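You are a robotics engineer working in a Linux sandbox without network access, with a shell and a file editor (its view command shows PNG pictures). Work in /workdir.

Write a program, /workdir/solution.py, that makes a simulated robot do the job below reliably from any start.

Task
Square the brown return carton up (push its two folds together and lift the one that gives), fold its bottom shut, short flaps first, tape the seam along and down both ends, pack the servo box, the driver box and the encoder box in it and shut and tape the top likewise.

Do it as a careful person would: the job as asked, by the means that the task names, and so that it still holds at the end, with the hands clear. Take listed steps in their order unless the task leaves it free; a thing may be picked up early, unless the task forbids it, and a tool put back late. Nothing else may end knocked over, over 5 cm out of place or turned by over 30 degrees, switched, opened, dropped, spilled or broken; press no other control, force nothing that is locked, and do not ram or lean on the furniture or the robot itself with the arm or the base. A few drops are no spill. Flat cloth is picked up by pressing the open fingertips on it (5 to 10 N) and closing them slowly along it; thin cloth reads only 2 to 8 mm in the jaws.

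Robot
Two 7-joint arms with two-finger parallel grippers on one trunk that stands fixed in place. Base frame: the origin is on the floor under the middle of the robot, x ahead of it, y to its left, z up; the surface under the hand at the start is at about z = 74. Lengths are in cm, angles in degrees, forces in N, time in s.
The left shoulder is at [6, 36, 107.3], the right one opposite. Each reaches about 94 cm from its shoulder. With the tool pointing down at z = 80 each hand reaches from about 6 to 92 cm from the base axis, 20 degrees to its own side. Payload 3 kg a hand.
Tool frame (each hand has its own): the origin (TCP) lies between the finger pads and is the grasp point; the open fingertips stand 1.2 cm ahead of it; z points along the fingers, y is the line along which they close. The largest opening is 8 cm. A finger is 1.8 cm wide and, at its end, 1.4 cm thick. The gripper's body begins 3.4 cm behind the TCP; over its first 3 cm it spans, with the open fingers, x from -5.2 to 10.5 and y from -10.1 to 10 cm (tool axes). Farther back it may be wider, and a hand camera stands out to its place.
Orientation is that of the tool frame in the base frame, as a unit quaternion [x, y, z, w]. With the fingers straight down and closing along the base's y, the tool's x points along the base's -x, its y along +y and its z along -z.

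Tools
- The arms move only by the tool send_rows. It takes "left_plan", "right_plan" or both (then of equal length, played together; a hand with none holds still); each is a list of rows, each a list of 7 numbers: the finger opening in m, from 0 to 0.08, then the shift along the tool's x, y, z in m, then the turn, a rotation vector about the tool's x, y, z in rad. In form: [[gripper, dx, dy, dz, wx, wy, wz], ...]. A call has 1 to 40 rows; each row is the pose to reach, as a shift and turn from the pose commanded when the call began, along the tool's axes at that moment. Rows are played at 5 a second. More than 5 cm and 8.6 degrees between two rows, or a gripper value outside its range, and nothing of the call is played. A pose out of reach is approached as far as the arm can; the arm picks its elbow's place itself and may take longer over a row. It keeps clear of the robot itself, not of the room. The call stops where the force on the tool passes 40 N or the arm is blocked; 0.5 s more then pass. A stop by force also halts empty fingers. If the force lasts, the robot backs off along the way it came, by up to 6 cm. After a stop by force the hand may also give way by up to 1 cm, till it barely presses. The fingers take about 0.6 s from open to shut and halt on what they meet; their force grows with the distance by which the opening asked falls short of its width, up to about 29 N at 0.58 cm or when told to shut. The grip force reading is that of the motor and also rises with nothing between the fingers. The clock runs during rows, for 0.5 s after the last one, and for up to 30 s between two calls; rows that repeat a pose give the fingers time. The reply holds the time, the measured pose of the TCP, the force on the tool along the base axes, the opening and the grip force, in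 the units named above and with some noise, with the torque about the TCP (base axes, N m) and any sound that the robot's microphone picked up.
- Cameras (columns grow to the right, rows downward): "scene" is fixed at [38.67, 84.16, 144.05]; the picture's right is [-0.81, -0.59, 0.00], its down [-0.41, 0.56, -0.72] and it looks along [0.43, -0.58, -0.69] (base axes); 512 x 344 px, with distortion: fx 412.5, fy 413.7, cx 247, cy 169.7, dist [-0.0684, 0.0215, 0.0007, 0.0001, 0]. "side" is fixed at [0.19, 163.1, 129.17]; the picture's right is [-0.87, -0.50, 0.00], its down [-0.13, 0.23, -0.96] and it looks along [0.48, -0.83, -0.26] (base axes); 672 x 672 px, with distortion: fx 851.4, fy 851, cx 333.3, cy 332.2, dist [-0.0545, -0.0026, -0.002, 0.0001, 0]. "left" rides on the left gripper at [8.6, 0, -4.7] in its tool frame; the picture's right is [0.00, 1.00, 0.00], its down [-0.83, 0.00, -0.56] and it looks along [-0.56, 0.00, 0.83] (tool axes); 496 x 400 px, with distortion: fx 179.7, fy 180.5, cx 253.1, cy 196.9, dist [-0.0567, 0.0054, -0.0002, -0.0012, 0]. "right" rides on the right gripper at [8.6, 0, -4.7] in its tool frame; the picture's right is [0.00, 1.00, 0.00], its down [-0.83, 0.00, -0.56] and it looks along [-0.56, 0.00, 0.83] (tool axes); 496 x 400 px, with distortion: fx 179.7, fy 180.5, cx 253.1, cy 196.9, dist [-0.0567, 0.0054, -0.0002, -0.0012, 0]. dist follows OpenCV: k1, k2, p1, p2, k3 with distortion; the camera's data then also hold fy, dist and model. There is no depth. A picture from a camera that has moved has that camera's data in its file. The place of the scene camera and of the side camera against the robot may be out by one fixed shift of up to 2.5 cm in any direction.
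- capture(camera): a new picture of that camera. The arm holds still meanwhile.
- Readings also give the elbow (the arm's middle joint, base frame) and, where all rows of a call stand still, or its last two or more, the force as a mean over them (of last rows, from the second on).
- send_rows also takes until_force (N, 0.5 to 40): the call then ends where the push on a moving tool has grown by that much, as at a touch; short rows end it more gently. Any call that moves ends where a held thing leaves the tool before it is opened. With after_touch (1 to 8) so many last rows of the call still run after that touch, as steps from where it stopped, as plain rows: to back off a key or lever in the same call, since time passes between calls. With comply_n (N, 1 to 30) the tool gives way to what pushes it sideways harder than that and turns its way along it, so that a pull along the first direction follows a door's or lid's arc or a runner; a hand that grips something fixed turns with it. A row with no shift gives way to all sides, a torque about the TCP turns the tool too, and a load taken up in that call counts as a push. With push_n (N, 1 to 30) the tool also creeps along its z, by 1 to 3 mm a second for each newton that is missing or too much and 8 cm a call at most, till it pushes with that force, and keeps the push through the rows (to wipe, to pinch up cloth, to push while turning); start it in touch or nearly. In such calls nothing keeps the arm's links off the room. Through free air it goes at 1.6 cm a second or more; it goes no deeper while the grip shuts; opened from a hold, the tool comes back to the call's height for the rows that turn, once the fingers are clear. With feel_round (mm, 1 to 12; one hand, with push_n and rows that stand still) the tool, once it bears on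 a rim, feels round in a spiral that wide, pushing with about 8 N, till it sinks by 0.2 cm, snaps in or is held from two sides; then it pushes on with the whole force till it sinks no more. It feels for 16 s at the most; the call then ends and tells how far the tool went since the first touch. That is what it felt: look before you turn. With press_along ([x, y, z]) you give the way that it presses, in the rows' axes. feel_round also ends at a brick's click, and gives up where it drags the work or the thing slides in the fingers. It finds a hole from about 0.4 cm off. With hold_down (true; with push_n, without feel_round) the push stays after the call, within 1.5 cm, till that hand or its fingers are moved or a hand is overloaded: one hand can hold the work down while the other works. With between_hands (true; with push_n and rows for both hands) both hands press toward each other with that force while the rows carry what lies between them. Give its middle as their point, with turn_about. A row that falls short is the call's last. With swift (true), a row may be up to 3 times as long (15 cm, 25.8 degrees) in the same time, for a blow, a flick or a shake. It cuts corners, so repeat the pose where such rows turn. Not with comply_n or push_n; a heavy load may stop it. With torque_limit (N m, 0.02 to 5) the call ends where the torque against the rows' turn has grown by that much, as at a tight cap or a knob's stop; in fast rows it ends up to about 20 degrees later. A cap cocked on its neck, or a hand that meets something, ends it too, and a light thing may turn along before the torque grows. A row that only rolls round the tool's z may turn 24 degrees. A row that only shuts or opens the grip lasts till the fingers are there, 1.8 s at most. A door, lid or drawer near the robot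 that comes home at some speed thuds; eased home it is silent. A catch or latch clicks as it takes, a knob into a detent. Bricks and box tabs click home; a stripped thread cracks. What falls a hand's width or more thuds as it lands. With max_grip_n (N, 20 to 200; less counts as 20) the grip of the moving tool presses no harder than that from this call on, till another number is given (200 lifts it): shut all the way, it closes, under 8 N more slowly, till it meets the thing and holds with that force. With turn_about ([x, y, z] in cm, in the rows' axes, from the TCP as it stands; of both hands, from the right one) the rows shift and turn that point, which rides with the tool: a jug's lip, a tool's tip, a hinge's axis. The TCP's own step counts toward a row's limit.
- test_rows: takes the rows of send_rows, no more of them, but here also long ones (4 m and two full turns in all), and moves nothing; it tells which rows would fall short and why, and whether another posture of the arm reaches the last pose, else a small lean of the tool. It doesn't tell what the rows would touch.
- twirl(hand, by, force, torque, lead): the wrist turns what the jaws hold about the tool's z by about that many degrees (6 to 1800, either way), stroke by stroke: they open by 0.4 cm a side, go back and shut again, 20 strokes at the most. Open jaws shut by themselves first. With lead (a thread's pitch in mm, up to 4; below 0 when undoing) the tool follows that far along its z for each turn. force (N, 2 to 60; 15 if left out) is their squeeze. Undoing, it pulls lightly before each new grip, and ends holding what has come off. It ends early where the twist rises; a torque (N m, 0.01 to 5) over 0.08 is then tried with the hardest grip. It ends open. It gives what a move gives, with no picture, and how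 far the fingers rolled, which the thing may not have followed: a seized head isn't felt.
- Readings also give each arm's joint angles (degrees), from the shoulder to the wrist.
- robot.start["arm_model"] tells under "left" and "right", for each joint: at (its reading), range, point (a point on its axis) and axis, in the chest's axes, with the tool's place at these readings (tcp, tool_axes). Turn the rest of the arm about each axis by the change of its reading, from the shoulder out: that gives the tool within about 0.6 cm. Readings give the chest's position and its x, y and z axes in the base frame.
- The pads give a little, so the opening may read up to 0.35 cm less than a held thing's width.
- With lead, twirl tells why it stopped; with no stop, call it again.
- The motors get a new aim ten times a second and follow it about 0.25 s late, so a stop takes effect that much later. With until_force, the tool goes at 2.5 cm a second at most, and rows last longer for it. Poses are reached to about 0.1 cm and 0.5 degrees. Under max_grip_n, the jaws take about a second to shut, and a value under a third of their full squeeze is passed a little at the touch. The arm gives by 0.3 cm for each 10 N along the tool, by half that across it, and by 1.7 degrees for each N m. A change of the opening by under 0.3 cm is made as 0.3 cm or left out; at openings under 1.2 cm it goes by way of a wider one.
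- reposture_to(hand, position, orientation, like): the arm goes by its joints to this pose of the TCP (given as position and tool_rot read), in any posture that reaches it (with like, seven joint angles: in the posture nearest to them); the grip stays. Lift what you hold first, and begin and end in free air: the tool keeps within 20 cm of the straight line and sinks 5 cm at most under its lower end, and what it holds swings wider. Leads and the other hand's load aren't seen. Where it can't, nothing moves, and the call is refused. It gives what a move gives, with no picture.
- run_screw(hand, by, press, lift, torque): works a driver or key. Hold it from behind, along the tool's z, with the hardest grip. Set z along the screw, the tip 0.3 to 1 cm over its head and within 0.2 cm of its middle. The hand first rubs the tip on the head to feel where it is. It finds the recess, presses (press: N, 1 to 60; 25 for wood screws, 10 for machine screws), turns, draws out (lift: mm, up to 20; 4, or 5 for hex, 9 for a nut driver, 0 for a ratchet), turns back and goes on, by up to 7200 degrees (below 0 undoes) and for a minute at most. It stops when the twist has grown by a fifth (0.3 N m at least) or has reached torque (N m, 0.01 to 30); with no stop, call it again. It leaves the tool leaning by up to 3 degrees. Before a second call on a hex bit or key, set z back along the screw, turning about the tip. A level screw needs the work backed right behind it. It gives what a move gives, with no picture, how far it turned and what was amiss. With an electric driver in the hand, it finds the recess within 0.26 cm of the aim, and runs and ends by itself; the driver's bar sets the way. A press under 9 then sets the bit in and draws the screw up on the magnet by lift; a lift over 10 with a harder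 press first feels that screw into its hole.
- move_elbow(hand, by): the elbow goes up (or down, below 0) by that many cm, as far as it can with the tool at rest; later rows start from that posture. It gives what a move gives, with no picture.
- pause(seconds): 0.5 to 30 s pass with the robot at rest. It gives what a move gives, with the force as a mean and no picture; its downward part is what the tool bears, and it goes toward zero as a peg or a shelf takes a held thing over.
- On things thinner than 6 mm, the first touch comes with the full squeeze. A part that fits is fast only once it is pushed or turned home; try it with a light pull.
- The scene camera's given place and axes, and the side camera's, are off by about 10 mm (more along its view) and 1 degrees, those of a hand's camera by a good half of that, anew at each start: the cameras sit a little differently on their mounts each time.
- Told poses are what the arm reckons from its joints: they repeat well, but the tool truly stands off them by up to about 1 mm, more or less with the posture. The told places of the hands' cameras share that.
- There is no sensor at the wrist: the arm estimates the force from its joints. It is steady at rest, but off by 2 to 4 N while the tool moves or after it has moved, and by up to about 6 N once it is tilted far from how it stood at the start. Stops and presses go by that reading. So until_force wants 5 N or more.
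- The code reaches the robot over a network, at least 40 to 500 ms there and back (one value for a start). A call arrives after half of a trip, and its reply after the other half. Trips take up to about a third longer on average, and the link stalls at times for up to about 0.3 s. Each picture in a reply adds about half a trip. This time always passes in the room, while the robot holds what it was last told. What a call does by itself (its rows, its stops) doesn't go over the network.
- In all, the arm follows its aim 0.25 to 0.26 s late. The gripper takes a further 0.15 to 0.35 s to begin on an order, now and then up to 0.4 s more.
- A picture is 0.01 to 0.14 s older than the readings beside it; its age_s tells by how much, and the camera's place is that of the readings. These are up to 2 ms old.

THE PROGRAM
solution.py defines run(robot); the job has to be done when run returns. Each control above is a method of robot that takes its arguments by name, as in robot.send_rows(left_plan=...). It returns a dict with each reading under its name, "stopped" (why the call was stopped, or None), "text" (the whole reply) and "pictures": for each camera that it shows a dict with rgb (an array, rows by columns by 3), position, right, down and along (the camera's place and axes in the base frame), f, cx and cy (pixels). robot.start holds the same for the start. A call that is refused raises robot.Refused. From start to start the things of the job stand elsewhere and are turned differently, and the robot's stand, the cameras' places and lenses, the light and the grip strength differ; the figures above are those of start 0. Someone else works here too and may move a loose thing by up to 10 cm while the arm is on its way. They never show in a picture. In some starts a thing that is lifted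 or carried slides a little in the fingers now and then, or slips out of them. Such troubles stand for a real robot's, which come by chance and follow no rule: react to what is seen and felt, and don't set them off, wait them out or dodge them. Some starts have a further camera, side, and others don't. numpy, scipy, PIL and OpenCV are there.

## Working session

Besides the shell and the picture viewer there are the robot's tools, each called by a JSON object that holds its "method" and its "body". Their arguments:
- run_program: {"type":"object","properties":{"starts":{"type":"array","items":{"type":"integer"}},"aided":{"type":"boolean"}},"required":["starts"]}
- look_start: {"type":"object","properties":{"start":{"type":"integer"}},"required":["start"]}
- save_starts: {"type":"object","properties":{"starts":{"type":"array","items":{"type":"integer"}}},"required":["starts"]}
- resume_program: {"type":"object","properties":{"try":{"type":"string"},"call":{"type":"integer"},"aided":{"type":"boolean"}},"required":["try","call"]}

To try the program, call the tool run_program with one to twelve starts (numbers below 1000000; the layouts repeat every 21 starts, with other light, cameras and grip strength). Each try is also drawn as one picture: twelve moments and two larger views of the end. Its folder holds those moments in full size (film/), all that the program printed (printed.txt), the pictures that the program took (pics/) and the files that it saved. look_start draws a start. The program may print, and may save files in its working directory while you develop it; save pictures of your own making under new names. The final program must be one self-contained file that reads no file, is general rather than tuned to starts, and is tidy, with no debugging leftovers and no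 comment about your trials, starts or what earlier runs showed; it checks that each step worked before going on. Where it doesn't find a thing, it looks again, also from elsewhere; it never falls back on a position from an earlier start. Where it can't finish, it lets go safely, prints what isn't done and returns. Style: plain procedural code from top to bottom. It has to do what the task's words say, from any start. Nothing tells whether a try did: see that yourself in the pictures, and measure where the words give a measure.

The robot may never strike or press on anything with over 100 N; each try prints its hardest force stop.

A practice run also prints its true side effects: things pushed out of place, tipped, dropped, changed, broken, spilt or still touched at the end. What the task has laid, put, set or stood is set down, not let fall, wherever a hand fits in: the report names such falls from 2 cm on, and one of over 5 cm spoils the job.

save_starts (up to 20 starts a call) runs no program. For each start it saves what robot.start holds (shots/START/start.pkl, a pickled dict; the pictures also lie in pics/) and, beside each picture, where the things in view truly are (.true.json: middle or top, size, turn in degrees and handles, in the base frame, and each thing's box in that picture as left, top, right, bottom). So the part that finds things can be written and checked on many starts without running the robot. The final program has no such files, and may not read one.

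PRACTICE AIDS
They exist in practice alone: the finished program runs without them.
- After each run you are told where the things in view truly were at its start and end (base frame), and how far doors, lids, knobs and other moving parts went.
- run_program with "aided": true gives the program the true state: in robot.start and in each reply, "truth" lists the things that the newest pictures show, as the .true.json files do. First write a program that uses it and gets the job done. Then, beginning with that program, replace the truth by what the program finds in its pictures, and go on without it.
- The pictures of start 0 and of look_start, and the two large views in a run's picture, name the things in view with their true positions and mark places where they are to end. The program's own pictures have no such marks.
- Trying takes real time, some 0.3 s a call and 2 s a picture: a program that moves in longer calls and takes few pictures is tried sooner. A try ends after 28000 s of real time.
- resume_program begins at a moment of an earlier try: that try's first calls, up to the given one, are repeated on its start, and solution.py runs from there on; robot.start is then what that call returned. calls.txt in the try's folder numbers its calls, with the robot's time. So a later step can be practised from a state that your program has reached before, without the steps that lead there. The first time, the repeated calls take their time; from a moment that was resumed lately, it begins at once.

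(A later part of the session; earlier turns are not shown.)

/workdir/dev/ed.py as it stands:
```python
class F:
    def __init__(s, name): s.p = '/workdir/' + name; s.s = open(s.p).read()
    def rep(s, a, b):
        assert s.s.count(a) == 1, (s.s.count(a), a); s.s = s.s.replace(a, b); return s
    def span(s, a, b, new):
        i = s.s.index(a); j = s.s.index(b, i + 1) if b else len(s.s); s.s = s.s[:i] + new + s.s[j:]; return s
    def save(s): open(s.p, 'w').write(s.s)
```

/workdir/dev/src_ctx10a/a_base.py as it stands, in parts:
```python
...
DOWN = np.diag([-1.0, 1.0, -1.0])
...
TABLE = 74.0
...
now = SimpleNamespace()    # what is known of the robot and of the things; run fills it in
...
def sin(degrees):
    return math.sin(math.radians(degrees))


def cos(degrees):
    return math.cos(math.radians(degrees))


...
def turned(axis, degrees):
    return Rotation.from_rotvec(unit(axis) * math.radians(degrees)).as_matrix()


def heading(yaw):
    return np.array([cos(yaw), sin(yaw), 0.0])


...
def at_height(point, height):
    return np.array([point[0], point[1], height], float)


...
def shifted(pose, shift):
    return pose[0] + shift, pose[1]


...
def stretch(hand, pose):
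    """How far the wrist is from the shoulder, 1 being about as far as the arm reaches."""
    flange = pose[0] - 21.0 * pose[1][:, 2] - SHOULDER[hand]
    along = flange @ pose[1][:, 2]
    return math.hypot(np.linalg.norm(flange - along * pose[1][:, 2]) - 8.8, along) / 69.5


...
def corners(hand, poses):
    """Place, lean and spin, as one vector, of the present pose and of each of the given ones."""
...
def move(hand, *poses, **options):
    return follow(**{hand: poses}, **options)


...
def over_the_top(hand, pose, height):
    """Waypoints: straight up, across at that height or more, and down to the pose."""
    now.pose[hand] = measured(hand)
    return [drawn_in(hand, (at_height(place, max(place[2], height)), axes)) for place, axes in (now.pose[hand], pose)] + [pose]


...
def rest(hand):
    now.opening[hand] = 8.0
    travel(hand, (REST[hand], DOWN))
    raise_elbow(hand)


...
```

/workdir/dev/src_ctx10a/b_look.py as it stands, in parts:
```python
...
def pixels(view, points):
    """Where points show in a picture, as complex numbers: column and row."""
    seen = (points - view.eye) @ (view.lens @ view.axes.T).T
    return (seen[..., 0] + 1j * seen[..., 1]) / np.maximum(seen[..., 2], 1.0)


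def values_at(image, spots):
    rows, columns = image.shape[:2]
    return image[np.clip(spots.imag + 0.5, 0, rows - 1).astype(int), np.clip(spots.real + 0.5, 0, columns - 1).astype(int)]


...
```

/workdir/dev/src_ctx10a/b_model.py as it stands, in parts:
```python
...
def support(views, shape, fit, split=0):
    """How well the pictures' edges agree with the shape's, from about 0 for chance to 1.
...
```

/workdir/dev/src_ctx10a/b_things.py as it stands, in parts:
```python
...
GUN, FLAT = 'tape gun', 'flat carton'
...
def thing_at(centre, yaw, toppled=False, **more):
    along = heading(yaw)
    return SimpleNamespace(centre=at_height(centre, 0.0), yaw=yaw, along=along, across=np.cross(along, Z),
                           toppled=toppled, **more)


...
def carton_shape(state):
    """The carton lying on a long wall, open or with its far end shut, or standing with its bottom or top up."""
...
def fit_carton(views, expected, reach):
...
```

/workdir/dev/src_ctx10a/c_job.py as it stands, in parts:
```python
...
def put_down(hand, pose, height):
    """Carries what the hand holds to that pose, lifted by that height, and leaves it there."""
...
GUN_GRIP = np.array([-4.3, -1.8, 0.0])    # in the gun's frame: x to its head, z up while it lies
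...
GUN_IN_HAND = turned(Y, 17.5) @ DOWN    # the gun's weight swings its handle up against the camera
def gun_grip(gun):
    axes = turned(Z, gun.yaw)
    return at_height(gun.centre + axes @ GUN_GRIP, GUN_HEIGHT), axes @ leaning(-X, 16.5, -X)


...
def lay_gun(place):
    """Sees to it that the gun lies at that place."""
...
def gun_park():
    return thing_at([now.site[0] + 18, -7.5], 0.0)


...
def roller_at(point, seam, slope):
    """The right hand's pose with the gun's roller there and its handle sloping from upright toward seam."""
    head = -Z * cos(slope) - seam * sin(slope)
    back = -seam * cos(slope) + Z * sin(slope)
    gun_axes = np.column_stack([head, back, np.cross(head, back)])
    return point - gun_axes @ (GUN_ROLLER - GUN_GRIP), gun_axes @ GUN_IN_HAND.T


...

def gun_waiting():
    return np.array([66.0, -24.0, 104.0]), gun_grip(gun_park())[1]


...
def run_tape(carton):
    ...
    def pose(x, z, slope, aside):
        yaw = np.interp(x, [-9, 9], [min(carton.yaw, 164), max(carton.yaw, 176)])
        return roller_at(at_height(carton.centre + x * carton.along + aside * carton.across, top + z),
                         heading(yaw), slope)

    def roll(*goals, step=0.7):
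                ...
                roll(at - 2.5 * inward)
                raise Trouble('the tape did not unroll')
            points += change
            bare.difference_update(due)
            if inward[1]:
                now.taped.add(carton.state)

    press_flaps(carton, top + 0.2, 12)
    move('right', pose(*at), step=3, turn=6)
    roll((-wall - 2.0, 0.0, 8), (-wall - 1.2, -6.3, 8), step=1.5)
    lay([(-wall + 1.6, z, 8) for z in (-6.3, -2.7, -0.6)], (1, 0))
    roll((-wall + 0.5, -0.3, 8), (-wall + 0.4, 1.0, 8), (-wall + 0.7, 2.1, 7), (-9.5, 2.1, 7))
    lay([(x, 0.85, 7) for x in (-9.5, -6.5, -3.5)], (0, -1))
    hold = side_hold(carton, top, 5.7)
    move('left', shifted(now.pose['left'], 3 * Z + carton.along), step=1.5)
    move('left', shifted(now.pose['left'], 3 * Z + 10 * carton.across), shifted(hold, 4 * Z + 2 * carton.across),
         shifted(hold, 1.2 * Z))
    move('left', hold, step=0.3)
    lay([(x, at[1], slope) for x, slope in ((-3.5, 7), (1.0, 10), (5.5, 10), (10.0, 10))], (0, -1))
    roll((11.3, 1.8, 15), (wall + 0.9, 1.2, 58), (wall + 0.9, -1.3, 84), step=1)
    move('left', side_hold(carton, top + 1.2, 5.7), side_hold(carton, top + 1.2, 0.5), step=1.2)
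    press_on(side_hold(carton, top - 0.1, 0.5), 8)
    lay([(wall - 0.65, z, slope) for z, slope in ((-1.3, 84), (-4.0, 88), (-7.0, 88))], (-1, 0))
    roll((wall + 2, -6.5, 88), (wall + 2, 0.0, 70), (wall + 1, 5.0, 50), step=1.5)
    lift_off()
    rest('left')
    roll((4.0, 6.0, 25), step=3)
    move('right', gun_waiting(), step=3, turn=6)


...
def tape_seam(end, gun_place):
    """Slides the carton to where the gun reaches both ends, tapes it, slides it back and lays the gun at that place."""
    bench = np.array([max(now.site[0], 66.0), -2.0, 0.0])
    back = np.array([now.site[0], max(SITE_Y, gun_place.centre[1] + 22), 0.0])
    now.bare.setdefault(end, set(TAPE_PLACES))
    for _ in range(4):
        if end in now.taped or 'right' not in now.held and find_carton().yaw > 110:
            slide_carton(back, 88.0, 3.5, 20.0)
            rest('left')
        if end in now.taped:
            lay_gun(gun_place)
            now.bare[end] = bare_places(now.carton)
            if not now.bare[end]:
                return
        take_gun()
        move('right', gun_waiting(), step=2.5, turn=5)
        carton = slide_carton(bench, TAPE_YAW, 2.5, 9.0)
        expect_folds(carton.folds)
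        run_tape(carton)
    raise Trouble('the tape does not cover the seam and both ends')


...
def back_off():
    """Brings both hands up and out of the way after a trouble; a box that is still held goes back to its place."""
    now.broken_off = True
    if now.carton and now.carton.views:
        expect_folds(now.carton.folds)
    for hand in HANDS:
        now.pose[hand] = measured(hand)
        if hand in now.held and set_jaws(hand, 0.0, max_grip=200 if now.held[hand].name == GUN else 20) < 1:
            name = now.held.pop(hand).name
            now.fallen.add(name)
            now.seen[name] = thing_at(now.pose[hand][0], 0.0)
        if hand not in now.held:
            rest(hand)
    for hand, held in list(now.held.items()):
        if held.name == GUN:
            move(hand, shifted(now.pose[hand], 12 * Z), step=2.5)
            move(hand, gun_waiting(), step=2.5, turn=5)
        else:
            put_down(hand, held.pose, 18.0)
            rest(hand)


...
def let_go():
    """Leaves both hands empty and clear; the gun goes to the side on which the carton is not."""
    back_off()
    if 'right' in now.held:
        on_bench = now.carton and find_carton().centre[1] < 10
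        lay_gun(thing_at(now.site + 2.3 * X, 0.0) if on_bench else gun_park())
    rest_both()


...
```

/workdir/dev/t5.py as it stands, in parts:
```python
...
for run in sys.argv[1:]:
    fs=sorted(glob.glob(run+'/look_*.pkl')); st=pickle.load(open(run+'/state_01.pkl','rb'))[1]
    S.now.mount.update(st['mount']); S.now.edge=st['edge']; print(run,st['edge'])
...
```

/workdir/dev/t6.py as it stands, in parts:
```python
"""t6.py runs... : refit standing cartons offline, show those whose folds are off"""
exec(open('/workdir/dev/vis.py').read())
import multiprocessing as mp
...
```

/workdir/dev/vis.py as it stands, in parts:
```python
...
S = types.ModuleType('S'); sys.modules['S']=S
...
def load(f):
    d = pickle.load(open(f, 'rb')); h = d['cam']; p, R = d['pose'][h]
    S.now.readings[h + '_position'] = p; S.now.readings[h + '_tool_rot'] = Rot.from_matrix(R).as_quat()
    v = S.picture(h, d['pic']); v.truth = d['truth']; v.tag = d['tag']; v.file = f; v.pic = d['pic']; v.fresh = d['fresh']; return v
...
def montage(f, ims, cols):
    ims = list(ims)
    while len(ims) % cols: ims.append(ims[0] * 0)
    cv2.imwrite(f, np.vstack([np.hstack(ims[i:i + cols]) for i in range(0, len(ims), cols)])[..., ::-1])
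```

```bash
cd /workdir && for s in 130 133 137; do echo == $s; grep -v "^TROUBLE\|Error\|Trouble" runs/083_start$s/log.txt | grep -B2 -A8 "left the tool" | cut -c1-150 | sed 's/stopped in row/ROW/; s/the held thing.*//' ; done; grep -h -A1 "left the tool" runs/083_start129/log.txt | cut -c1-150
```

```text
== 130
   grip right 38.2
369 take_gun:1021 R77.3,-9.5,79.3 F0,4,-5 o2.20 q49,61,-35 | sw16.4,-0.1  
370 tape_seam:1554 R72.2,-15.9,90.4 F-1,3,-1 o0.00 q58,40,-44 | lb=90 sw16.4,0.6 thud ROW 6 (right hand): 
371 rest:234 L57.9,46.0,106.0 F-1,-1,0 | fb=90  
372 back_off:1570 |   
   grip right 29.6
373 rest:234 R56.0,-18.1,106.0 F0,1,-0 q89,-6,-67 | lb=90 [red t_77.0,-15.1,76.9_y17_t0]  
374 raise_elbow:225 L57.9,46.0,106.0 F-0,0,2 R56.0,-18.0,106.0 F-0,2,0 |   
375 carton_views:723 L53.0,27.9,104.0 F-0,0,1 R52.1,0.9,104.2 F-0,2,0 | bb=90 fb=90  
   carton top [63.42 14.24] 88 sh-2 s0.62 [90 87 36 42] err [ 0.2  -0.02] 0.4 true [87, 88, 34, 44]
   carton top [63.42 14.24] 88 sh-2 s0.62 [90 87 36 42] err [ 0.2  -0.02] 0.4 true [87, 88, 34, 44]
== 133
   grip right 43.1
373 take_gun:1021 R77.1,-9.7,79.3 F2,1,-6 o2.21 q52,62,-38 | sw16.4,0.4  
374 tape_seam:1554 R66.0,-23.9,104.0 F1,1,-0 o0.00 q82,19,-73 | lb=90 thud ROW 13 (right hand): 
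375 rest:234 L57.9,46.0,106.0 F2,-0,1 |  thud 
376 back_off:1570 |   
   grip right 33.0
377 rest:234 R56.0,-18.0,106.1 F1,1,-0 q115,15,-99 |   
378 raise_elbow:225 L57.9,46.0,106.0 F2,-1,1 R56.0,-18.0,106.0 F2,0,-1 |   
379 carton_views:723 L52.9,27.7,104.0 F2,-1,2 R51.3,0.9,103.9 F1,1,-1 | bb=90 fb=90  
   carton top [62.86 13.65] 87 sh-2 s0.65 [ 85 100  38  39] err [-0.07 -0.18] -0.5 true [86, 87, 35, 42]
   carton top [62.86 13.65] 87 sh-2 s0.65 [ 85 100  38  39] err [-0.07 -0.18] -0.5 true [86, 87, 35, 42]
== 137
417 rest:234 L58.0,46.0,106.0 F-2,-0,1 q-98,41,99 R66.0,-24.0,104.0 F2,-1,-4 o2.21 q46,7,-35 |   
418 raise_elbow:225 L58.0,46.0,106.0 F0,1,1 R66.0,-24.0,104.0 F1,-1,-4 o2.21 q46,7,-35 |   
419 put_down:816 R70.4,-2.6,82.5 F1,-2,1 o0.00 q48,47,-21 | rb=90 sw16.2,1.5  ROW 15 (right hand): 
420 rest:234 | sw16.4,1.3  
421 back_off:1570 |   
   grip right 20.4
422 rest:234 R56.0,-17.9,106.0 F0,1,-2 q50,-2,-30 | lb=90 [red t_76.2,-7.2,76.9_y2_t0]  
423 raise_elbow:225 L58.0,46.0,106.1 F1,0,1 R56.0,-17.9,106.0 F2,-1,-1 |   
424 carton_views:723 L52.8,37.9,104.0 F-0,1,0 R52.0,10.9,104.1 F1,-2,-1 | rb=90  
   carton top [63.44 24.07] 89 sh-3 s0.62 [] err [0.02 0.04] 0.7 true [90, 90, 90, 90]
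   carton top [63.44 24.07] 89 sh-3 s0.62 [] err [0.02 0.04] 0.7 true [90, 90, 90, 90]
271 put_down:816 L83.6,64.2,82.2 F1,3,-2 o4.39 | [servo_85.0,63.4,76.1_y-104_t0]  stopped in row 3 (left hand): the held thing left the tool; the comm
TROUBLE 12 271 stopped in row 3 (left hand): the held thing left the tool; the commanded pose is now the measured one
272 back_off:1570 L83.6,64.2,82.2 F0,3,-2 o2.09 |   
--
292 put_down:816 L62.6,70.0,80.5 F2,-1,-0 o3.91 | [servo_63.9,69.4,76.1_y-7_t0]  stopped in row 29 (left hand): the held thing left the tool; the comm
TROUBLE 12 292 stopped in row 29 (left hand): the held thing left the tool; the commanded pose is now the measured one
293 back_off:1570 L62.6,70.0,80.5 F2,-1,-0 o1.91 | lw=89  
```

View /workdir/runs/083_start133/film.png

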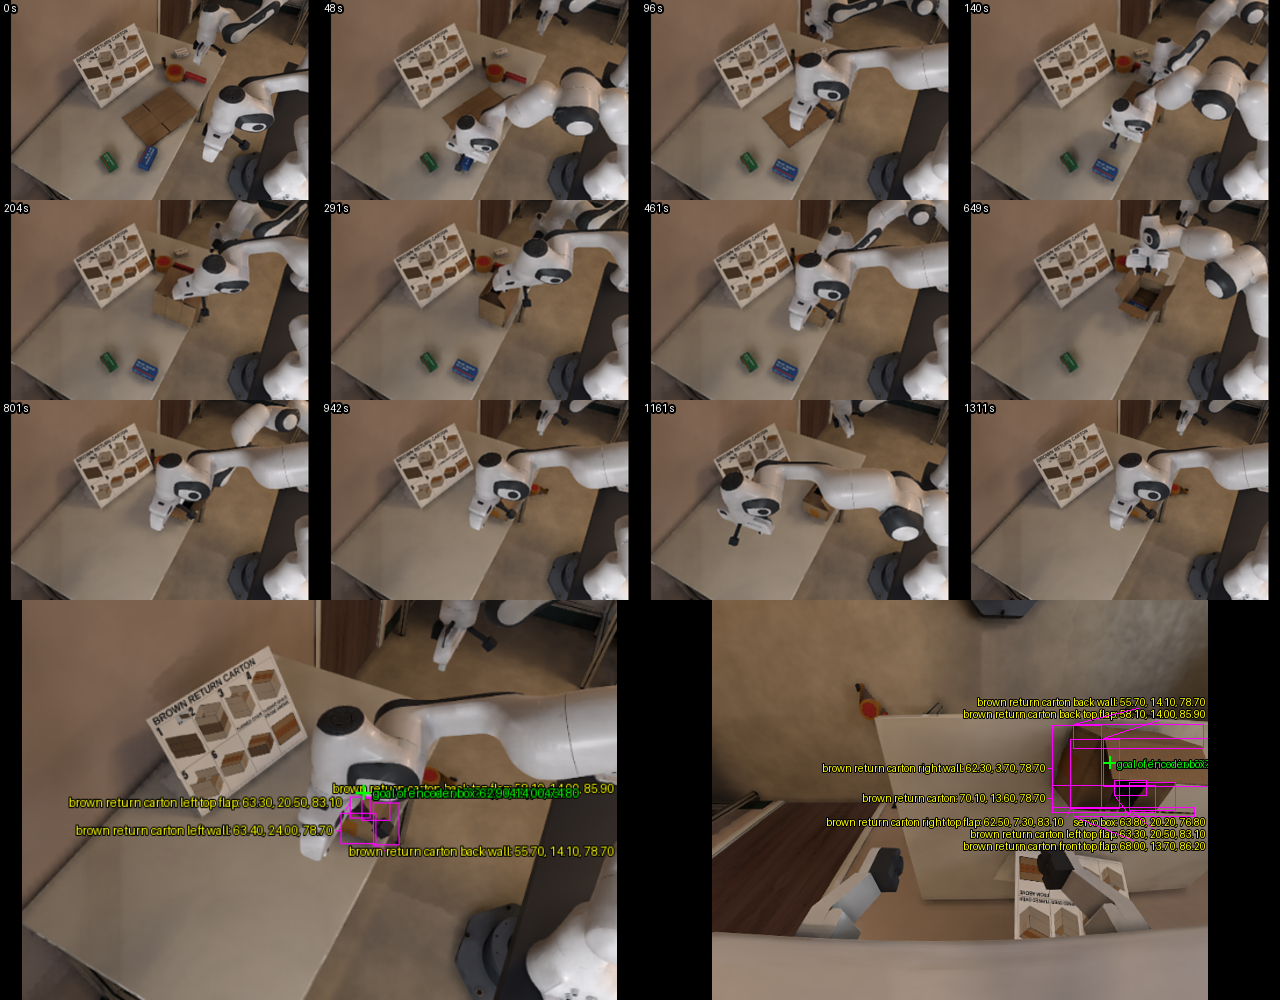

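```bash
cd /workdir && cat > /tmp/o.py <<'EOF'
exec(open('/workdir/dev/vis.py').read())
runs = {}
for d in sorted(glob.glob('runs/083_*') + glob.glob('runs/079_*')): runs[int(d.split('start')[-1]) % 21] = d
ims = []
for k, d in sorted(runs.items()):
    fs = sorted(glob.glob(d + '/look_*_survey_right.pkl'))[:6]
    last = pickle.load(open(sorted(glob.glob(d + '/look_*.pkl'))[-1], 'rb')); S.now.mount.update(last['mount'])
    vs = [load(f) for f in (fs[3], fs[4])]
    xs, ys = np.arange(122, 46, -0.33), np.arange(16, -44, -0.33)
    g = np.stack(np.meshgrid(xs, ys, [74.0], indexing='ij'), -1)[:, :, 0]
    im = np.zeros(g.shape)
    for v in vs[::-1]:
        sp = S.pixels(v, g); ok = S.values_at(v.clear, sp) > 0
        im[ok] = S.values_at(v.rgb, sp)[ok]
    im = np.clip(255 * (np.maximum(im, 0) / np.percentile(im, 97)) ** 0.8, 0, 255).astype(np.uint8)
    P = lambda x, y: (int((16 - y) / 0.33), int((122 - x) / 0.33))
    for y in (0, -20): cv2.line(im, P(46, y), P(122, y), (0, 255, 255), 1)
    for x in (80, 100): cv2.line(im, P(x, 16), P(x, -44), (0, 255, 255), 1)
    cv2.putText(im, '%d e%.0f' % (k, last['edge']), (2, 225), 0, 0.5, (255, 255, 0), 1)
    ims.append(im)
montage('view/o.png', ims, 7)
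EOF
python3 /tmp/o.py
```

```text
(no output)
```

View /workdir/view/o.png

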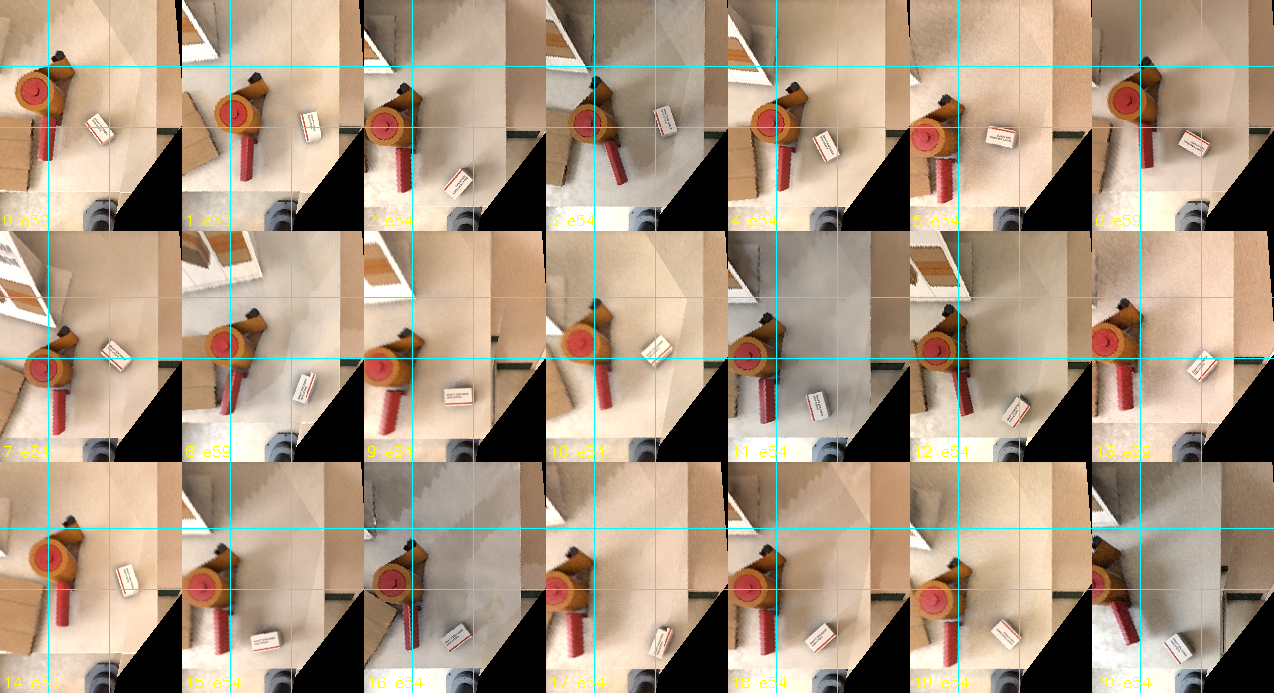

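```bash
cd /workdir && cat > /tmp/o.py <<'EOF'
exec(open('/workdir/dev/vis.py').read())
from S import *
now.site = np.array([63.5, 18, 0]); now.readings['right_joint angles'] = [0]*6 + [0]
W = np.array([85, -15.5, 83.5]), gun_grip(gun_park())[1]
U = np.array([81, -17, 95.]), W[1]
print('stretch', stretch('right', W), stretch('right', U))
carton = thing_at([66, -2], 170)
gunpts = np.array([[15.3,-5.15,0],[-15.25,-1.8,0]] + [[3.7+5.35*cos(a), .92+5.35*sin(a), w] for a in range(0,360,30) for w in (-2.9,2.5)]) - GUN_GRIP
hand = np.array([[x,y,z] for x in (-2,2) for y in (-10,10) for z in (-3.4,-10)] + [[11,y,z] for y in (-1.5,1.5) for z in (-4.7,-7.7)])
for top in (90.4, 83.5):
    E = roller_at(at_height(carton.centre - 14.5 * carton.along, top + 5), heading(164), 20)
    print('end', E[0], stretch('right', E))
    now.pose['right'] = W
    c = corners('right', [U, E])
    for row in np.vstack([np.linspace(c[0], c[1], 2), np.linspace(c[1], c[2], 9)[1:]]):
        R = Rotation.from_rotvec(row[3:6]).as_matrix() @ turned(Z, row[6]) @ DOWN
        g = row[:3] + gunpts @ (R @ GUN_IN_HAND).T; h = row[:3] + hand @ R.T
        print(row[:3], '%.2f' % stretch('right', (row[:3], R)), 'roller', g[0], 'tail', g[1], 'roll max', g[2:].max(0), 'hand minz %.0f' % h[:, 2].min())
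EOF
python3 /tmp/o.py
```

```text
stretch 0.9736110357257042 0.9118292341896409
end [ 77.24  -3.65 113.88] 0.8447693621615607
[ 85.  -15.5  83.5] 0.97 roller [104.6  -18.85  83.16] tail [ 74.05 -15.5   83.69] roll max [98.39 -7.43 85.95] hand minz 85
[ 81. -17.  95.] 0.91 roller [100.6  -20.35  94.66] tail [ 70.05 -17.    95.19] roll max [94.39 -8.93 97.45] hand minz 96
[ 80.53 -15.33  97.36] 0.90 roller [ 99.3  -21.78  96.21] tail [ 69.73 -13.53  97.62] roll max [ 94.18  -8.26 101.26] hand minz 98
[ 80.06 -13.66  99.72] 0.89 roller [ 97.53 -22.64  96.63] tail [ 69.7  -10.26 100.71] roll max [ 93.87  -7.81 104.44] hand minz 98
[ 79.59 -11.99 102.08] 0.87 roller [ 95.36 -22.57  96.17] tail [ 69.92  -7.4  104.37] roll max [ 93.47  -7.39 106.98] hand minz 99
[ 79.12 -10.32 104.44] 0.87 roller [ 92.85 -21.32  95.18] tail [ 70.35  -5.12 108.43] roll max [ 92.75  -7.07 108.88] hand minz 100
[ 78.65  -8.65 106.8 ] 0.86 roller [ 90.08 -18.79  94.07] tail [ 70.96  -3.52 112.67] roll max [ 91.72  -6.28 110.12] hand minz 102
[ 78.18  -6.98 109.16] 0.85 roller [ 87.09 -15.02  93.31] tail [ 71.73  -2.62 116.86] roll max [ 90.8   -5.21 111.01] hand minz 104
[ 77.71  -5.32 111.52] 0.85 roller [ 83.94 -10.19  93.28] tail [ 72.63  -2.37 120.77] roll max [ 89.63  -3.46 111.85] hand minz 106
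[ 77.24  -3.65 113.88] 0.84 roller [80.66 -4.63 94.32] tail [ 73.64  -2.61 124.17] roll max [ 88.19  -0.87 112.56] hand minz 110
end [ 77.24  -3.65 106.98] 0.8341321794712636
[ 85.  -15.5  83.5] 0.97 roller [104.6  -18.85  83.16] tail [ 74.05 -15.5   83.69] roll max [98.39 -7.43 85.95] hand minz 85
[ 81. -17.  95.] 0.91 roller [100.6  -20.35  94.66] tail [ 70.05 -17.    95.19] roll max [94.39 -8.93 97.45] hand minz 96
[ 80.53 -15.33  96.5 ] 0.90 roller [ 99.3  -21.78  95.35] tail [ 69.73 -13.53  96.76] roll max [ 94.18  -8.26 100.39] hand minz 97
[ 80.06 -13.66  98.  ] 0.88 roller [ 97.53 -22.64  94.91] tail [ 69.7  -10.26  98.99] roll max [ 93.87  -7.81 102.72] hand minz 97
[ 79.59 -11.99  99.49] 0.87 roller [ 95.36 -22.57  93.58] tail [ 69.92  -7.4  101.78] roll max [ 93.47  -7.39 104.4 ] hand minz 97
[ 79.12 -10.32 100.99] 0.86 roller [ 92.85 -21.32  91.73] tail [ 70.35  -5.12 104.98] roll max [ 92.75  -7.07 105.43] hand minz 97
[ 78.65  -8.65 102.49] 0.85 roller [ 90.08 -18.79  89.76] tail [ 70.96  -3.52 108.36] roll max [ 91.72  -6.28 105.81] hand minz 97
[ 78.18  -6.98 103.99] 0.84 roller [ 87.09 -15.02  88.13] tail [ 71.73  -2.62 111.69] roll max [ 90.8   -5.21 105.83] hand minz 99
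[ 77.71  -5.32 105.49] 0.84 roller [ 83.94 -10.19  87.24] tail [ 72.63  -2.37 114.73] roll max [ 89.63  -3.46 105.81] hand minz 100
[ 77.24  -3.65 106.98] 0.83 roller [80.66 -4.63 87.42] tail [ 73.64  -2.61 117.27] roll max [ 88.19  -0.87 105.66] hand minz 103
```

```bash
cd /workdir && cat > /tmp/o.py <<'EOF'
exec(open('/workdir/dev/vis.py').read())
from S import *
now.site = np.array([63.5, 18, 0]); now.readings['right_joint angles'] = [0]*6 + [0]
W = np.array([85, -16.5, 83.5]), gun_grip(gun_park())[1]
gunpts = np.array([[15.3,-5.15,w] for w in (-2.9,2.5)] + [[u,-1.8+v,w] for u in (-15.25,-9) for v in (-1,1) for w in (-1,1)] + [[3.7+5.35*cos(a), .92+5.35*sin(a), w] for a in range(0,360,30) for w in (-2.9,2.5)]) - GUN_GRIP
hand = np.array([[x,y,z] for x in (-2,2) for y in range(-10,11,2) for z in (-3.4,-10)] + [[x,y,z] for x in (7.5,11) for y in (-1.5,1.5) for z in (-4.7,-7.7)] + [[5*cos(a),5*sin(a),z] for a in range(0,360,45) for z in (-11,-20)])
for cx in (66, 68.5):
  carton = thing_at([cx, -2], 170)
  for top in (90.4, 83.5):
    E = roller_at(at_height(carton.centre - 14.5 * carton.along, top + 5), heading(164), 20)
    for via in ([], [shifted(W, 5 * Z)], [shifted(W, 9 * Z)]):
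        now.pose['right'] = W
        c = corners('right', via + [E]); out = []; low = 999; st = 0
        for row in np.vstack([np.linspace(c[i], c[i+1], 12) for i in range(len(c) - 1)]):
            R = Rotation.from_rotvec(row[3:6]).as_matrix() @ turned(Z, row[6]) @ DOWN
            p = np.vstack([row[:3] + gunpts @ (R @ GUN_IN_HAND).T, row[:3] + hand @ R.T]); d = p - carton.centre
            out.append(np.linalg.norm(np.maximum(np.c_[abs(d @ carton.along) - 10.4, abs(d @ carton.across) - 7.4, p[:, 2] - top - 0.5], 0), axis=1).min()); low = min(low, p[:, 2].min()); st = max(st, stretch('right', (row[:3], R)))
        print(cx, top, len(via) and via[0][0][2], 'low %.1f st %.2f' % (low, st), np.round(out[::2], 1))
EOF
python3 /tmp/o.py; grep -h "   carton \(top\|bottom\).* 1[67][0-9] sh" runs/083_*/log.txt | cut -c1-50 | awk '{print $3,$4,$5,$6}' | tr '\n' ';'
```

```text
66 90.4 0 low 80.3 st 0.97 [4.  0.  4.  6.7 9.4 7.9]
66 90.4 88.5 low 80.3 st 0.97 [ 4.   4.   4.   4.   4.2  4.2  4.2  2.1  6.8  8.7 10.7  8. ]
66 90.4 92.5 low 80.3 st 0.97 [ 4.   4.   4.1  4.2  4.2  4.5  4.6  5.   9.3 10.3 11.5  8.2]
66 83.5 0 low 80.3 st 0.97 [ 4.3  3.4  8.   9.4 11.1  8.1]
66 83.5 88.5 low 80.3 st 0.97 [ 4.3  4.5  4.5  4.7  5.1  5.5  5.8  7.3 11.1 11.6 12.1  8.2]
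66 83.5 92.5 low 80.3 st 0.97 [ 4.3  4.5  4.9  5.8  6.9  8.2  8.9 10.5 13.6 13.3 13.   8.4]
68.5 90.4 0 low 80.3 st 0.97 [2.5 0.  3.3 6.8 9.2 7.7]
68.5 90.4 88.5 low 80.3 st 0.97 [ 2.5  3.2  3.8  3.8  3.8  3.8  3.8  2.1  6.5  8.7 10.2  7.8]
68.5 90.4 92.5 low 80.3 st 0.97 [ 2.5  3.8  3.8  3.8  4.2  4.9  5.   5.1  9.  10.4 11.1  7.9]
68.5 83.5 0 low 80.3 st 0.97 [ 4.4  3.6  7.7  9.5 10.6  7.9]
68.5 83.5 88.5 low 80.3 st 0.97 [ 4.4  4.9  5.   5.1  5.5  5.9  6.2  7.4 10.8 11.6 11.7  8. ]
68.5 83.5 92.5 low 80.3 st 0.97 [ 4.4  4.9  5.3  6.1  7.2  8.5  9.1 10.6 13.4 13.4 12.7  8.2]
[67.9 -1.14] 177 sh1;[68.44 -1.04] 179 sh1;[67.32 -2.1 ] 170;[67.75 -2.12] 170 sh-2;[65.91 -1.63] 172 sh-0;[66.74 -1.44] 176 sh-0;[65.05 -2.82] 161 sh-2;[65.92 -3.03] 163 sh-2;[65.58 -2.14] 167 sh-0;[66.62 -2. ] 174;[65.25 -2.78] 161 sh-3;[66.2 -3.21] 163 sh-3;[65.78 -1.86] 171 sh0;[66.29 -1.7 ] 174;[64.85 -2.98] 162 sh-2;[65.41 -3.18] 164 sh-2;[66.4 -1.08] 175 sh-1;[66.81 -0.9 ] 176;[65.41 -2.24] 170 sh-1;[65.79 -2.08] 170 sh-4;[68.48 -1.51] 175 sh1;[68.95 -1.57] 176 sh0;[67.84 -1.53] 176 sh-1;[68.3 -1.61] 175 sh-2;[66.07 -1.41] 174 sh-1;[66.52 -1.38] 175 sh-1;[68.75 -1.31] 175 sh-0;[69.2 -1.34] 178 sh-3;[67.64 -2.27] 171 sh-1;[67.99 -2.19] 171 sh-0;[66.5 -1.31] 175 sh0;[66.91 -1.23] 176 sh0;[65.28 -2.17] 169 sh-2;[65.65 -1.99] 168 sh-3;[66.14 -1.51] 173 sh-0;[66.42 -1.49] 174 sh-0;[65.38 -2.4 ] 164;[65.68 -2.71] 164 sh0;[65.67 -2.31] 169 sh1;[66.03 -2.29] 171 sh1;[65.61 -2.15] 164 sh-3;[65.85 -2.33] 163 sh-1;[65.33 -2.49] 168 sh-1;[65.94 -2.4 ] 171;[64.78 -3.21] 161 sh-2;[65.74 -2. ] 166;[66.28 -2.12] 168 sh0;
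```

```bash
cd /workdir && cat > /tmp/e.py <<'EOF'
exec(open('/workdir/dev/ed.py').read())
f = F('src/c_job.py')
f.rep('''def gun_waiting():
    return np.array([66.0, -24.0, 104.0]), gun_grip(gun_park())[1]
''', '''def gun_waiting(lift=0.0):
    """Here the gun is clear of the carton that is slid to be taped, yet low and well in from the table's edges."""
    return np.array([86.0, -17.0, TABLE + 9.5 + lift]), gun_grip(gun_park())[1]
''')
f.rep("    move('right', pose(*at), step=3, turn=6)\n", "    move('right', gun_waiting(9), pose(*at), step=3, turn=6)\n")
f.rep('''    roll((4.0, 6.0, 25), step=3)
    move('right', gun_waiting(), step=3, turn=6)
''', '''    roll((4.0, 6.0, 25), (-wall - 3.0, 6.0, 20), step=3)
    move('right', gun_waiting(9), gun_waiting(), step=3, turn=6)
''')
f.rep('''        if end in now.taped:
            lay_gun(gun_place)
''', '''        if end in now.taped:
            if 'right' in now.held:
                move('right', shifted(gun_grip(gun_park()), 5 * Z), step=2.5)
            lay_gun(gun_place)
''')
f.rep("        move('right', gun_waiting(), step=2.5, turn=5)\n        carton = slide", "        move('right', *over_the_top('right', gun_waiting(), TABLE + 9.5), step=2.5, turn=5)\n        carton = slide")
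f.rep('''        if held.name == GUN:
            move(hand, shifted(now.pose[hand], 12 * Z), step=2.5)
            move(hand, gun_waiting(), step=2.5, turn=5)
        else:
            put_down(hand, held.pose, 18.0)
            rest(hand)
''', '''        if held.name != GUN:
            put_down(hand, held.pose, 18.0)
            rest(hand)
        elif now.pose[hand][1][2, 2] > -0.85:    # the gun is raised for taping
            move(hand, shifted(now.pose[hand], 12 * Z), gun_waiting(20), gun_waiting(), step=2.5, turn=5)
''')
f.rep("lay_gun(thing_at(now.site + 2.3 * X, 0.0) if on_bench else gun_park())", "put_down('right', shifted(gun_waiting(), -6.6 * Z) if on_bench else gun_grip(gun_park()), 5.0)")
f.rep('''"""Leaves both hands empty and clear; the gun goes to the side on which the carton is not."""''', '''"""Leaves both hands empty and clear; the gun is laid where the carton is not."""''')
f.save()
EOF
python3 /tmp/e.py; for s in 127 131; do grep -B9 -A12 "TROUBLE 7" runs/083_start$s/log.txt | grep "carton\|fold_short\|TROUBLE" | cut -c1-150; done; grep -h -A12 "#### 7" runs/083_*/log.txt runs/079_*/log.txt | grep "   carton" | cut -c16-
```

```text
   carton bottom [68.09 17.8 ] 90 sh-0 s0.52 [-4  0  2 -3] err [ 0.01 -0.25] -0.1 true [0, 0, 0, 0]
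130 fold_short_flaps:1270 L68.2,36.1,93.7 F-2,1,0 q-26,24,23 R68.0,-0.4,93.7 F-2,0,-1 |   
131 fold_short_flaps:1271 L68.2,30.6,88.0 F-2,-5,2 R67.9,5.0,88.0 F-3,5,-2 | C60.8,17.9,85.6_y-90_t90 lb=156 lw=89 rb=156  
132 fold_short_flaps:1273 | rb=157  
133 fold_short_flaps:1274 L68.2,30.2,92.2 F-1,-1,0 q-22,26,26 R68.0,5.5,92.2 F-2,-1,-1 | C60.9,18.0,85.6_y-90_t90 lb=94 lw=88 rb=94  
134 fold_short_flaps:1275 L68.2,30.2,100.2 F-3,-0,2 q-23,19,26 R68.0,5.6,100.1 F-2,0,-3 |   
135 carton_views:723 L57.1,31.3,110.4 F-2,0,1 q-25,-14,25 R57.1,4.2,110.3 F0,-1,-2 q13,9,25 |   
   carton bottom [68.11 17.67] 90 sh1 s0.55 [  8 119   7  -3] err [ 0.03 -0.13] 0.3 true [94, 94, 0, 0]
TROUBLE 7 137 the short flaps did not stay in
141 carton_views:723 L57.1,31.2,110.4 F-3,0,2 R57.2,4.2,110.3 F-2,-0,-2 q14,9,24 |   
   carton bottom [68.12 17.66] 90 sh1 s0.57 [  9 123   6  -3] err [ 0.04 -0.14] 0.3 true [94, 94, 0, 0]
   carton bottom [68.12 17.66] 90 sh1 s0.57 [  9 123   6  -3] err [ 0.04 -0.14] 0.3 true [94, 94, 0, 0]
   carton bottom [68.12 17.66] 90 sh1 s0.57 [  9 123   6  -3] err [ 0.04 -0.14] 0.3 true [94, 94, 0, 0]
144 fold_short_flaps:1270 L68.1,34.9,93.6 F-3,0,1 R68.2,0.4,93.6 F0,-2,0 |   
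145 fold_short_flaps:1271 L68.1,30.7,88.0 F-1,-7,0 R68.2,4.6,88.0 F0,3,-2 | C60.9,17.9,85.6_y-89_t90 lb=156 rb=164  
146 fold_short_flaps:1273 |   
147 fold_short_flaps:1274 L68.2,30.0,92.2 F-0,0,1 R68.2,5.3,92.2 F-2,-0,-2 | C60.8,17.9,85.6_y-89_t90 lb=95 rb=100  
148 fold_short_flaps:1275 L68.1,30.0,100.2 F-1,-0,2 R68.3,5.3,100.2 F-0,1,-3 |   
   carton bottom [63.28 18.21] 89 sh-2 s0.49 [-2 -3  5 -3] err [0.1  0.16] -0.9 true [0, 0, 0, 0]
114 fold_short_flaps:1270 L63.4,36.6,93.7 F1,-1,-2 R63.0,0.1,93.6 F-1,1,-0 |   
115 fold_short_flaps:1271 L63.4,31.2,88.1 F0,-4,-0 R63.0,5.5,88.1 F-0,4,2 | C56.0,18.3,85.6_y-91_t90 lb=160 lw=89 rb=153  
116 fold_short_flaps:1273 | rb=154  
117 fold_short_flaps:1274 L63.4,30.7,92.2 F0,-2,-2 q-20,18,22 R63.0,6.0,92.3 F-0,-0,-0 | C56.1,18.4,85.6_y-90_t90 lb=97 lw=88 rb=93  
118 fold_short_flaps:1275 L63.4,30.7,100.2 F1,0,-5 q-21,10,22 R63.1,5.9,100.2 F-0,1,-2 |   
119 carton_views:723 L52.5,31.9,110.3 F-0,-2,-2 R52.1,4.8,110.3 F-1,0,-2 |   
   carton bottom [63.31 18.21] 88 sh0 s0.52 [  8 102   3  -3] err [0.03 0.  ] -1.5 true [97, 93, 0, 0]
TROUBLE 7 121 the short flaps did not stay in
124 carton_views:723 L52.8,32.0,110.3 F-1,-2,-3 R52.0,5.0,110.4 F0,1,1 |   
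   carton bottom [63.3  18.22] 88 sh0 s0.54 [  8 101   4  -3] err [0.02 0.02] -1.5 true [97, 93, 0, 0]
   carton bottom [63.3  18.22] 88 sh0 s0.54 [  8 101   4  -3] err [0.02 0.02] -1.5 true [97, 93, 0, 0]
   carton bottom [63.3  18.22] 88 sh0 s0.54 [  8 101   4  -3] err [0.02 0.02] -1.5 true [97, 93, 0, 0]
127 fold_short_flaps:1270 L63.7,35.5,93.4 F-0,-0,-2 R62.9,0.8,93.5 F-1,2,-1 |   
128 fold_short_flaps:1271 L63.6,31.2,87.9 F1,-4,-0 R63.0,5.2,88.0 F-0,2,-0 | C56.1,18.3,85.6_y-90_t90 lb=163 rb=157  
129 fold_short_flaps:1273 |   
130 fold_short_flaps:1274 L63.6,30.5,92.2 F1,0,-4 q-21,18,22 R63.1,5.9,92.2 F-2,0,0 | C56.1,18.4,85.6_y-89_t90 lb=99 lw=87 rb=95  
131 fold_short_flaps:1275 L63.6,30.5,100.1 F0,0,-2 q-21,11,23 R63.0,5.8,100.3 F-0,-1,0 |   
132 carton_views:723 L52.7,32.0,110.4 F2,1,-3 R52.0,5.0,110.3 F1,0,-1 |   
m [68.11 17.67] 90 sh1 s0.55 [  8 119   7  -3] err [ 0.03 -0.13] 0.3 true [94, 94, 0, 0]
m [63.32 18.23] 90 sh2 s0.56 [ 90 119   2  -3] err [0.14 0.09] -0.3 true [95, 95, 0, 0]
m [63.34 17.79] 90 sh2 s0.53 [83 87  2 -3] err [ 0.05 -0.06] -1.2 true [94, 96, 0, 0]
m [63.35 18.21] 91 sh1 s0.62 [102 117   2  -2] err [0.27 0.  ] 0.5 true [95, 96, 0, 0]
m [63.31 18.21] 88 sh0 s0.52 [  8 102   3  -3] err [0.03 0.  ] -1.5 true [97, 93, 0, 0]
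m [63.3  18.22] 88 sh0 s0.54 [  8 101   4  -3] err [0.02 0.02] -1.5 true [97, 93, 0, 0]
m [68.05 17.55] 89 sh2 s0.56 [ 86 111   3  -3] err [ 0.17 -0.02] 0.3 true [99, 92, 0, 0]
m [63.2  17.91] 90 sh2 s0.57 [ 87 113   4  -3] err [ 0.02 -0.18] -0.3 true [97, 95, 0, 0]
m [68.49 18.38] 90 sh2 s0.56 [ 83 114   3  -3] err [ 0.21 -0.14] -0.2 true [95, 96, 0, 0]
m [63.15 18.32] 89 sh2 s0.53 [ 82 119   1  -3] err [0.07 0.06] 0.4 true [97, 94, 0, 0]
m [63.5  17.91] 90 sh1 s0.52 [83 86  3 -3] err [0.32 0.01] -0.0 true [97, 92, 0, 0]
m [63.36 18.01] 89 sh1 s0.57 [ 79 115   2  -2] err [ 0.18 -0.13] -1.3 true [98, 91, 0, 0]
m [63.67 18.02] 90 sh1 s0.58 [90 84  3 -2] err [ 0.29 -0.04] 0.2 true [95, 94, 0, 0]
m [63.63 18.49] 90 sh1 s0.62 [114 112   2  -3] err [0.25 0.06] -0.3 true [95, 95, 0, 0]
m [63.48 18.08] 90 sh1 s0.56 [87 85  4 -4] err [ 0.2  -0.09] -0.3 true [95, 97, 0, 0]
m [63.32 18.25] 89 sh2 s0.56 [91 83  5 -3] err [ 0.15 -0.05] 0.1 true [94, 93, 0, 0]
m [68.37 18.48] 90 sh0 s0.51 [103 104   2  -2] err [0.19 0.07] -0.1 true [98, 94, 0, 0]
m [68.16 18.17] 90 sh1 s0.54 [86 89  4 -3] err [0.28 0.05] -0.7 true [94, 94, 0, 0]
m [63.31 18.21] 90 sh2 s0.60 [ 85 112   3  -3] err [ 0.23 -0.01] -0.7 true [94, 93, 0, 0]
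m [63.41 18.77] 90 sh1 s0.63 [116 110   3  -3] err [0.23 0.19] 0.3 true [94, 96, 0, 0]
m [63.33 18.15] 89 sh1 s0.53 [ 80 117   3  -2] err [ 0.25 -0.12] 0.3 true [97, 93, 0, 0]
m [63.31 17.85] 90 sh1 s0.56 [81 82  3 -3] err [ 0.13 -0.06] 0.4 true [98, 93, 0, 0]
m [63.25 17.45] 90 sh1 s0.50 [ 87 104   3  -2] err [ 0.17 -0.18] -0.1 true [95, 97, 0, 0]
m [63.4  17.67] 89 sh2 s0.58 [ 84 118   2  -3] err [ 0.22 -0.21] -0.9 true [98, 94, 0, 0]
m [67.98 17.9 ] 90 sh0 s0.58 [104  87   5  -4] err [-0.    0.15] -0.2 true [94, 96, 0, 0]
```

```bash
cd /workdir && cat > /tmp/o.py <<'EOF'
exec(open('/workdir/dev/vis.py').read())
from multiprocessing import Pool
def one(d):
    out = []
    for f in sorted(glob.glob(d + '/fit_*.pkl')):
        F = pickle.load(open(f, 'rb'))
        if F['state'] != 'bottom' or len(F['folds']) != 4 or max(F['folds'][2:]) > 18: continue
        fs = [glob.glob(d + '/look_%03d_*' % k)[0] for k in F['looks']]
        S.now.mount.update(pickle.load(open(fs[0], 'rb'))['mount']); vs = [load(x) for x in fs]
        if F['folds'][0] < 0 or 5 < F['folds'][0] < 90 or F['folds'][0] > 93: continue
        e = S.thing_at(*F['expected'], state='bottom', folds=F['folds'])
        c = S.fit_carton(vs, e, 5); shape = S.carton_shape('bottom')
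        true = vs[0].truth['brown return carton left bottom flap']['now']
        fit = np.r_[c.centre[:2], c.yaw, c.shear, (0, 0) if true < 5 else (95, 95), c.folds[2:]]
        g = []
        for i in (4, 5):
            sup = {a: S.support(vs, shape, np.r_[fit[:i], a, fit[i + 1:]]) for a in np.arange(-12, 120, 6)}
            g.append(max(v for a, v in sup.items() if a < 78) - max(v for a, v in sup.items() if 78 <= a <= 96))
        out.append((true > 5, np.round(g, 3)))
    return out
with Pool(8) as p: R = sum(p.map(one, sorted(glob.glob('runs/083_*') + glob.glob('runs/079_*'))), [])
for k in (False, True): print(k, np.sort(np.ravel([g for t, g in R if t == k])).round(3).tolist())
EOF
nproc; time python3 /tmp/o.py
```

```text
2
False [-0.021, -0.013, -0.009, -0.007, -0.006, -0.005, -0.005, -0.005, -0.004, -0.003, -0.003, -0.002, -0.002, -0.001, 0.0, 0.001, 0.004, 0.004, 0.005, 0.008, 0.008, 0.008, 0.008, 0.012, 0.017, 0.018, 0.018, 0.019, 0.023, 0.025, 0.027, 0.027, 0.028, 0.03, 0.031, 0.031, 0.032, 0.033, 0.033, 0.034, 0.035, 0.035, 0.038, 0.039, 0.041, 0.042, 0.044, 0.051]
True [-0.029, -0.028, -0.028, -0.028, -0.026, -0.026, -0.026, -0.024, -0.024, -0.023, -0.022, -0.022, -0.022, -0.021, -0.021, -0.021, -0.02, -0.02, -0.02, -0.02, -0.019, -0.018, -0.018, -0.017, -0.017, -0.017, -0.016, -0.015, -0.014, -0.014, -0.014, -0.014, -0.013, -0.012, -0.012, -0.011, -0.01, -0.01, -0.01, -0.008, -0.008, -0.007, -0.006, -0.006, -0.006, -0.004, -0.003, -0.003, -0.002, -0.001, 0.0, 0.003]
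real	2m6.172s
user	4m7.720s
sys	0m0.771s
```

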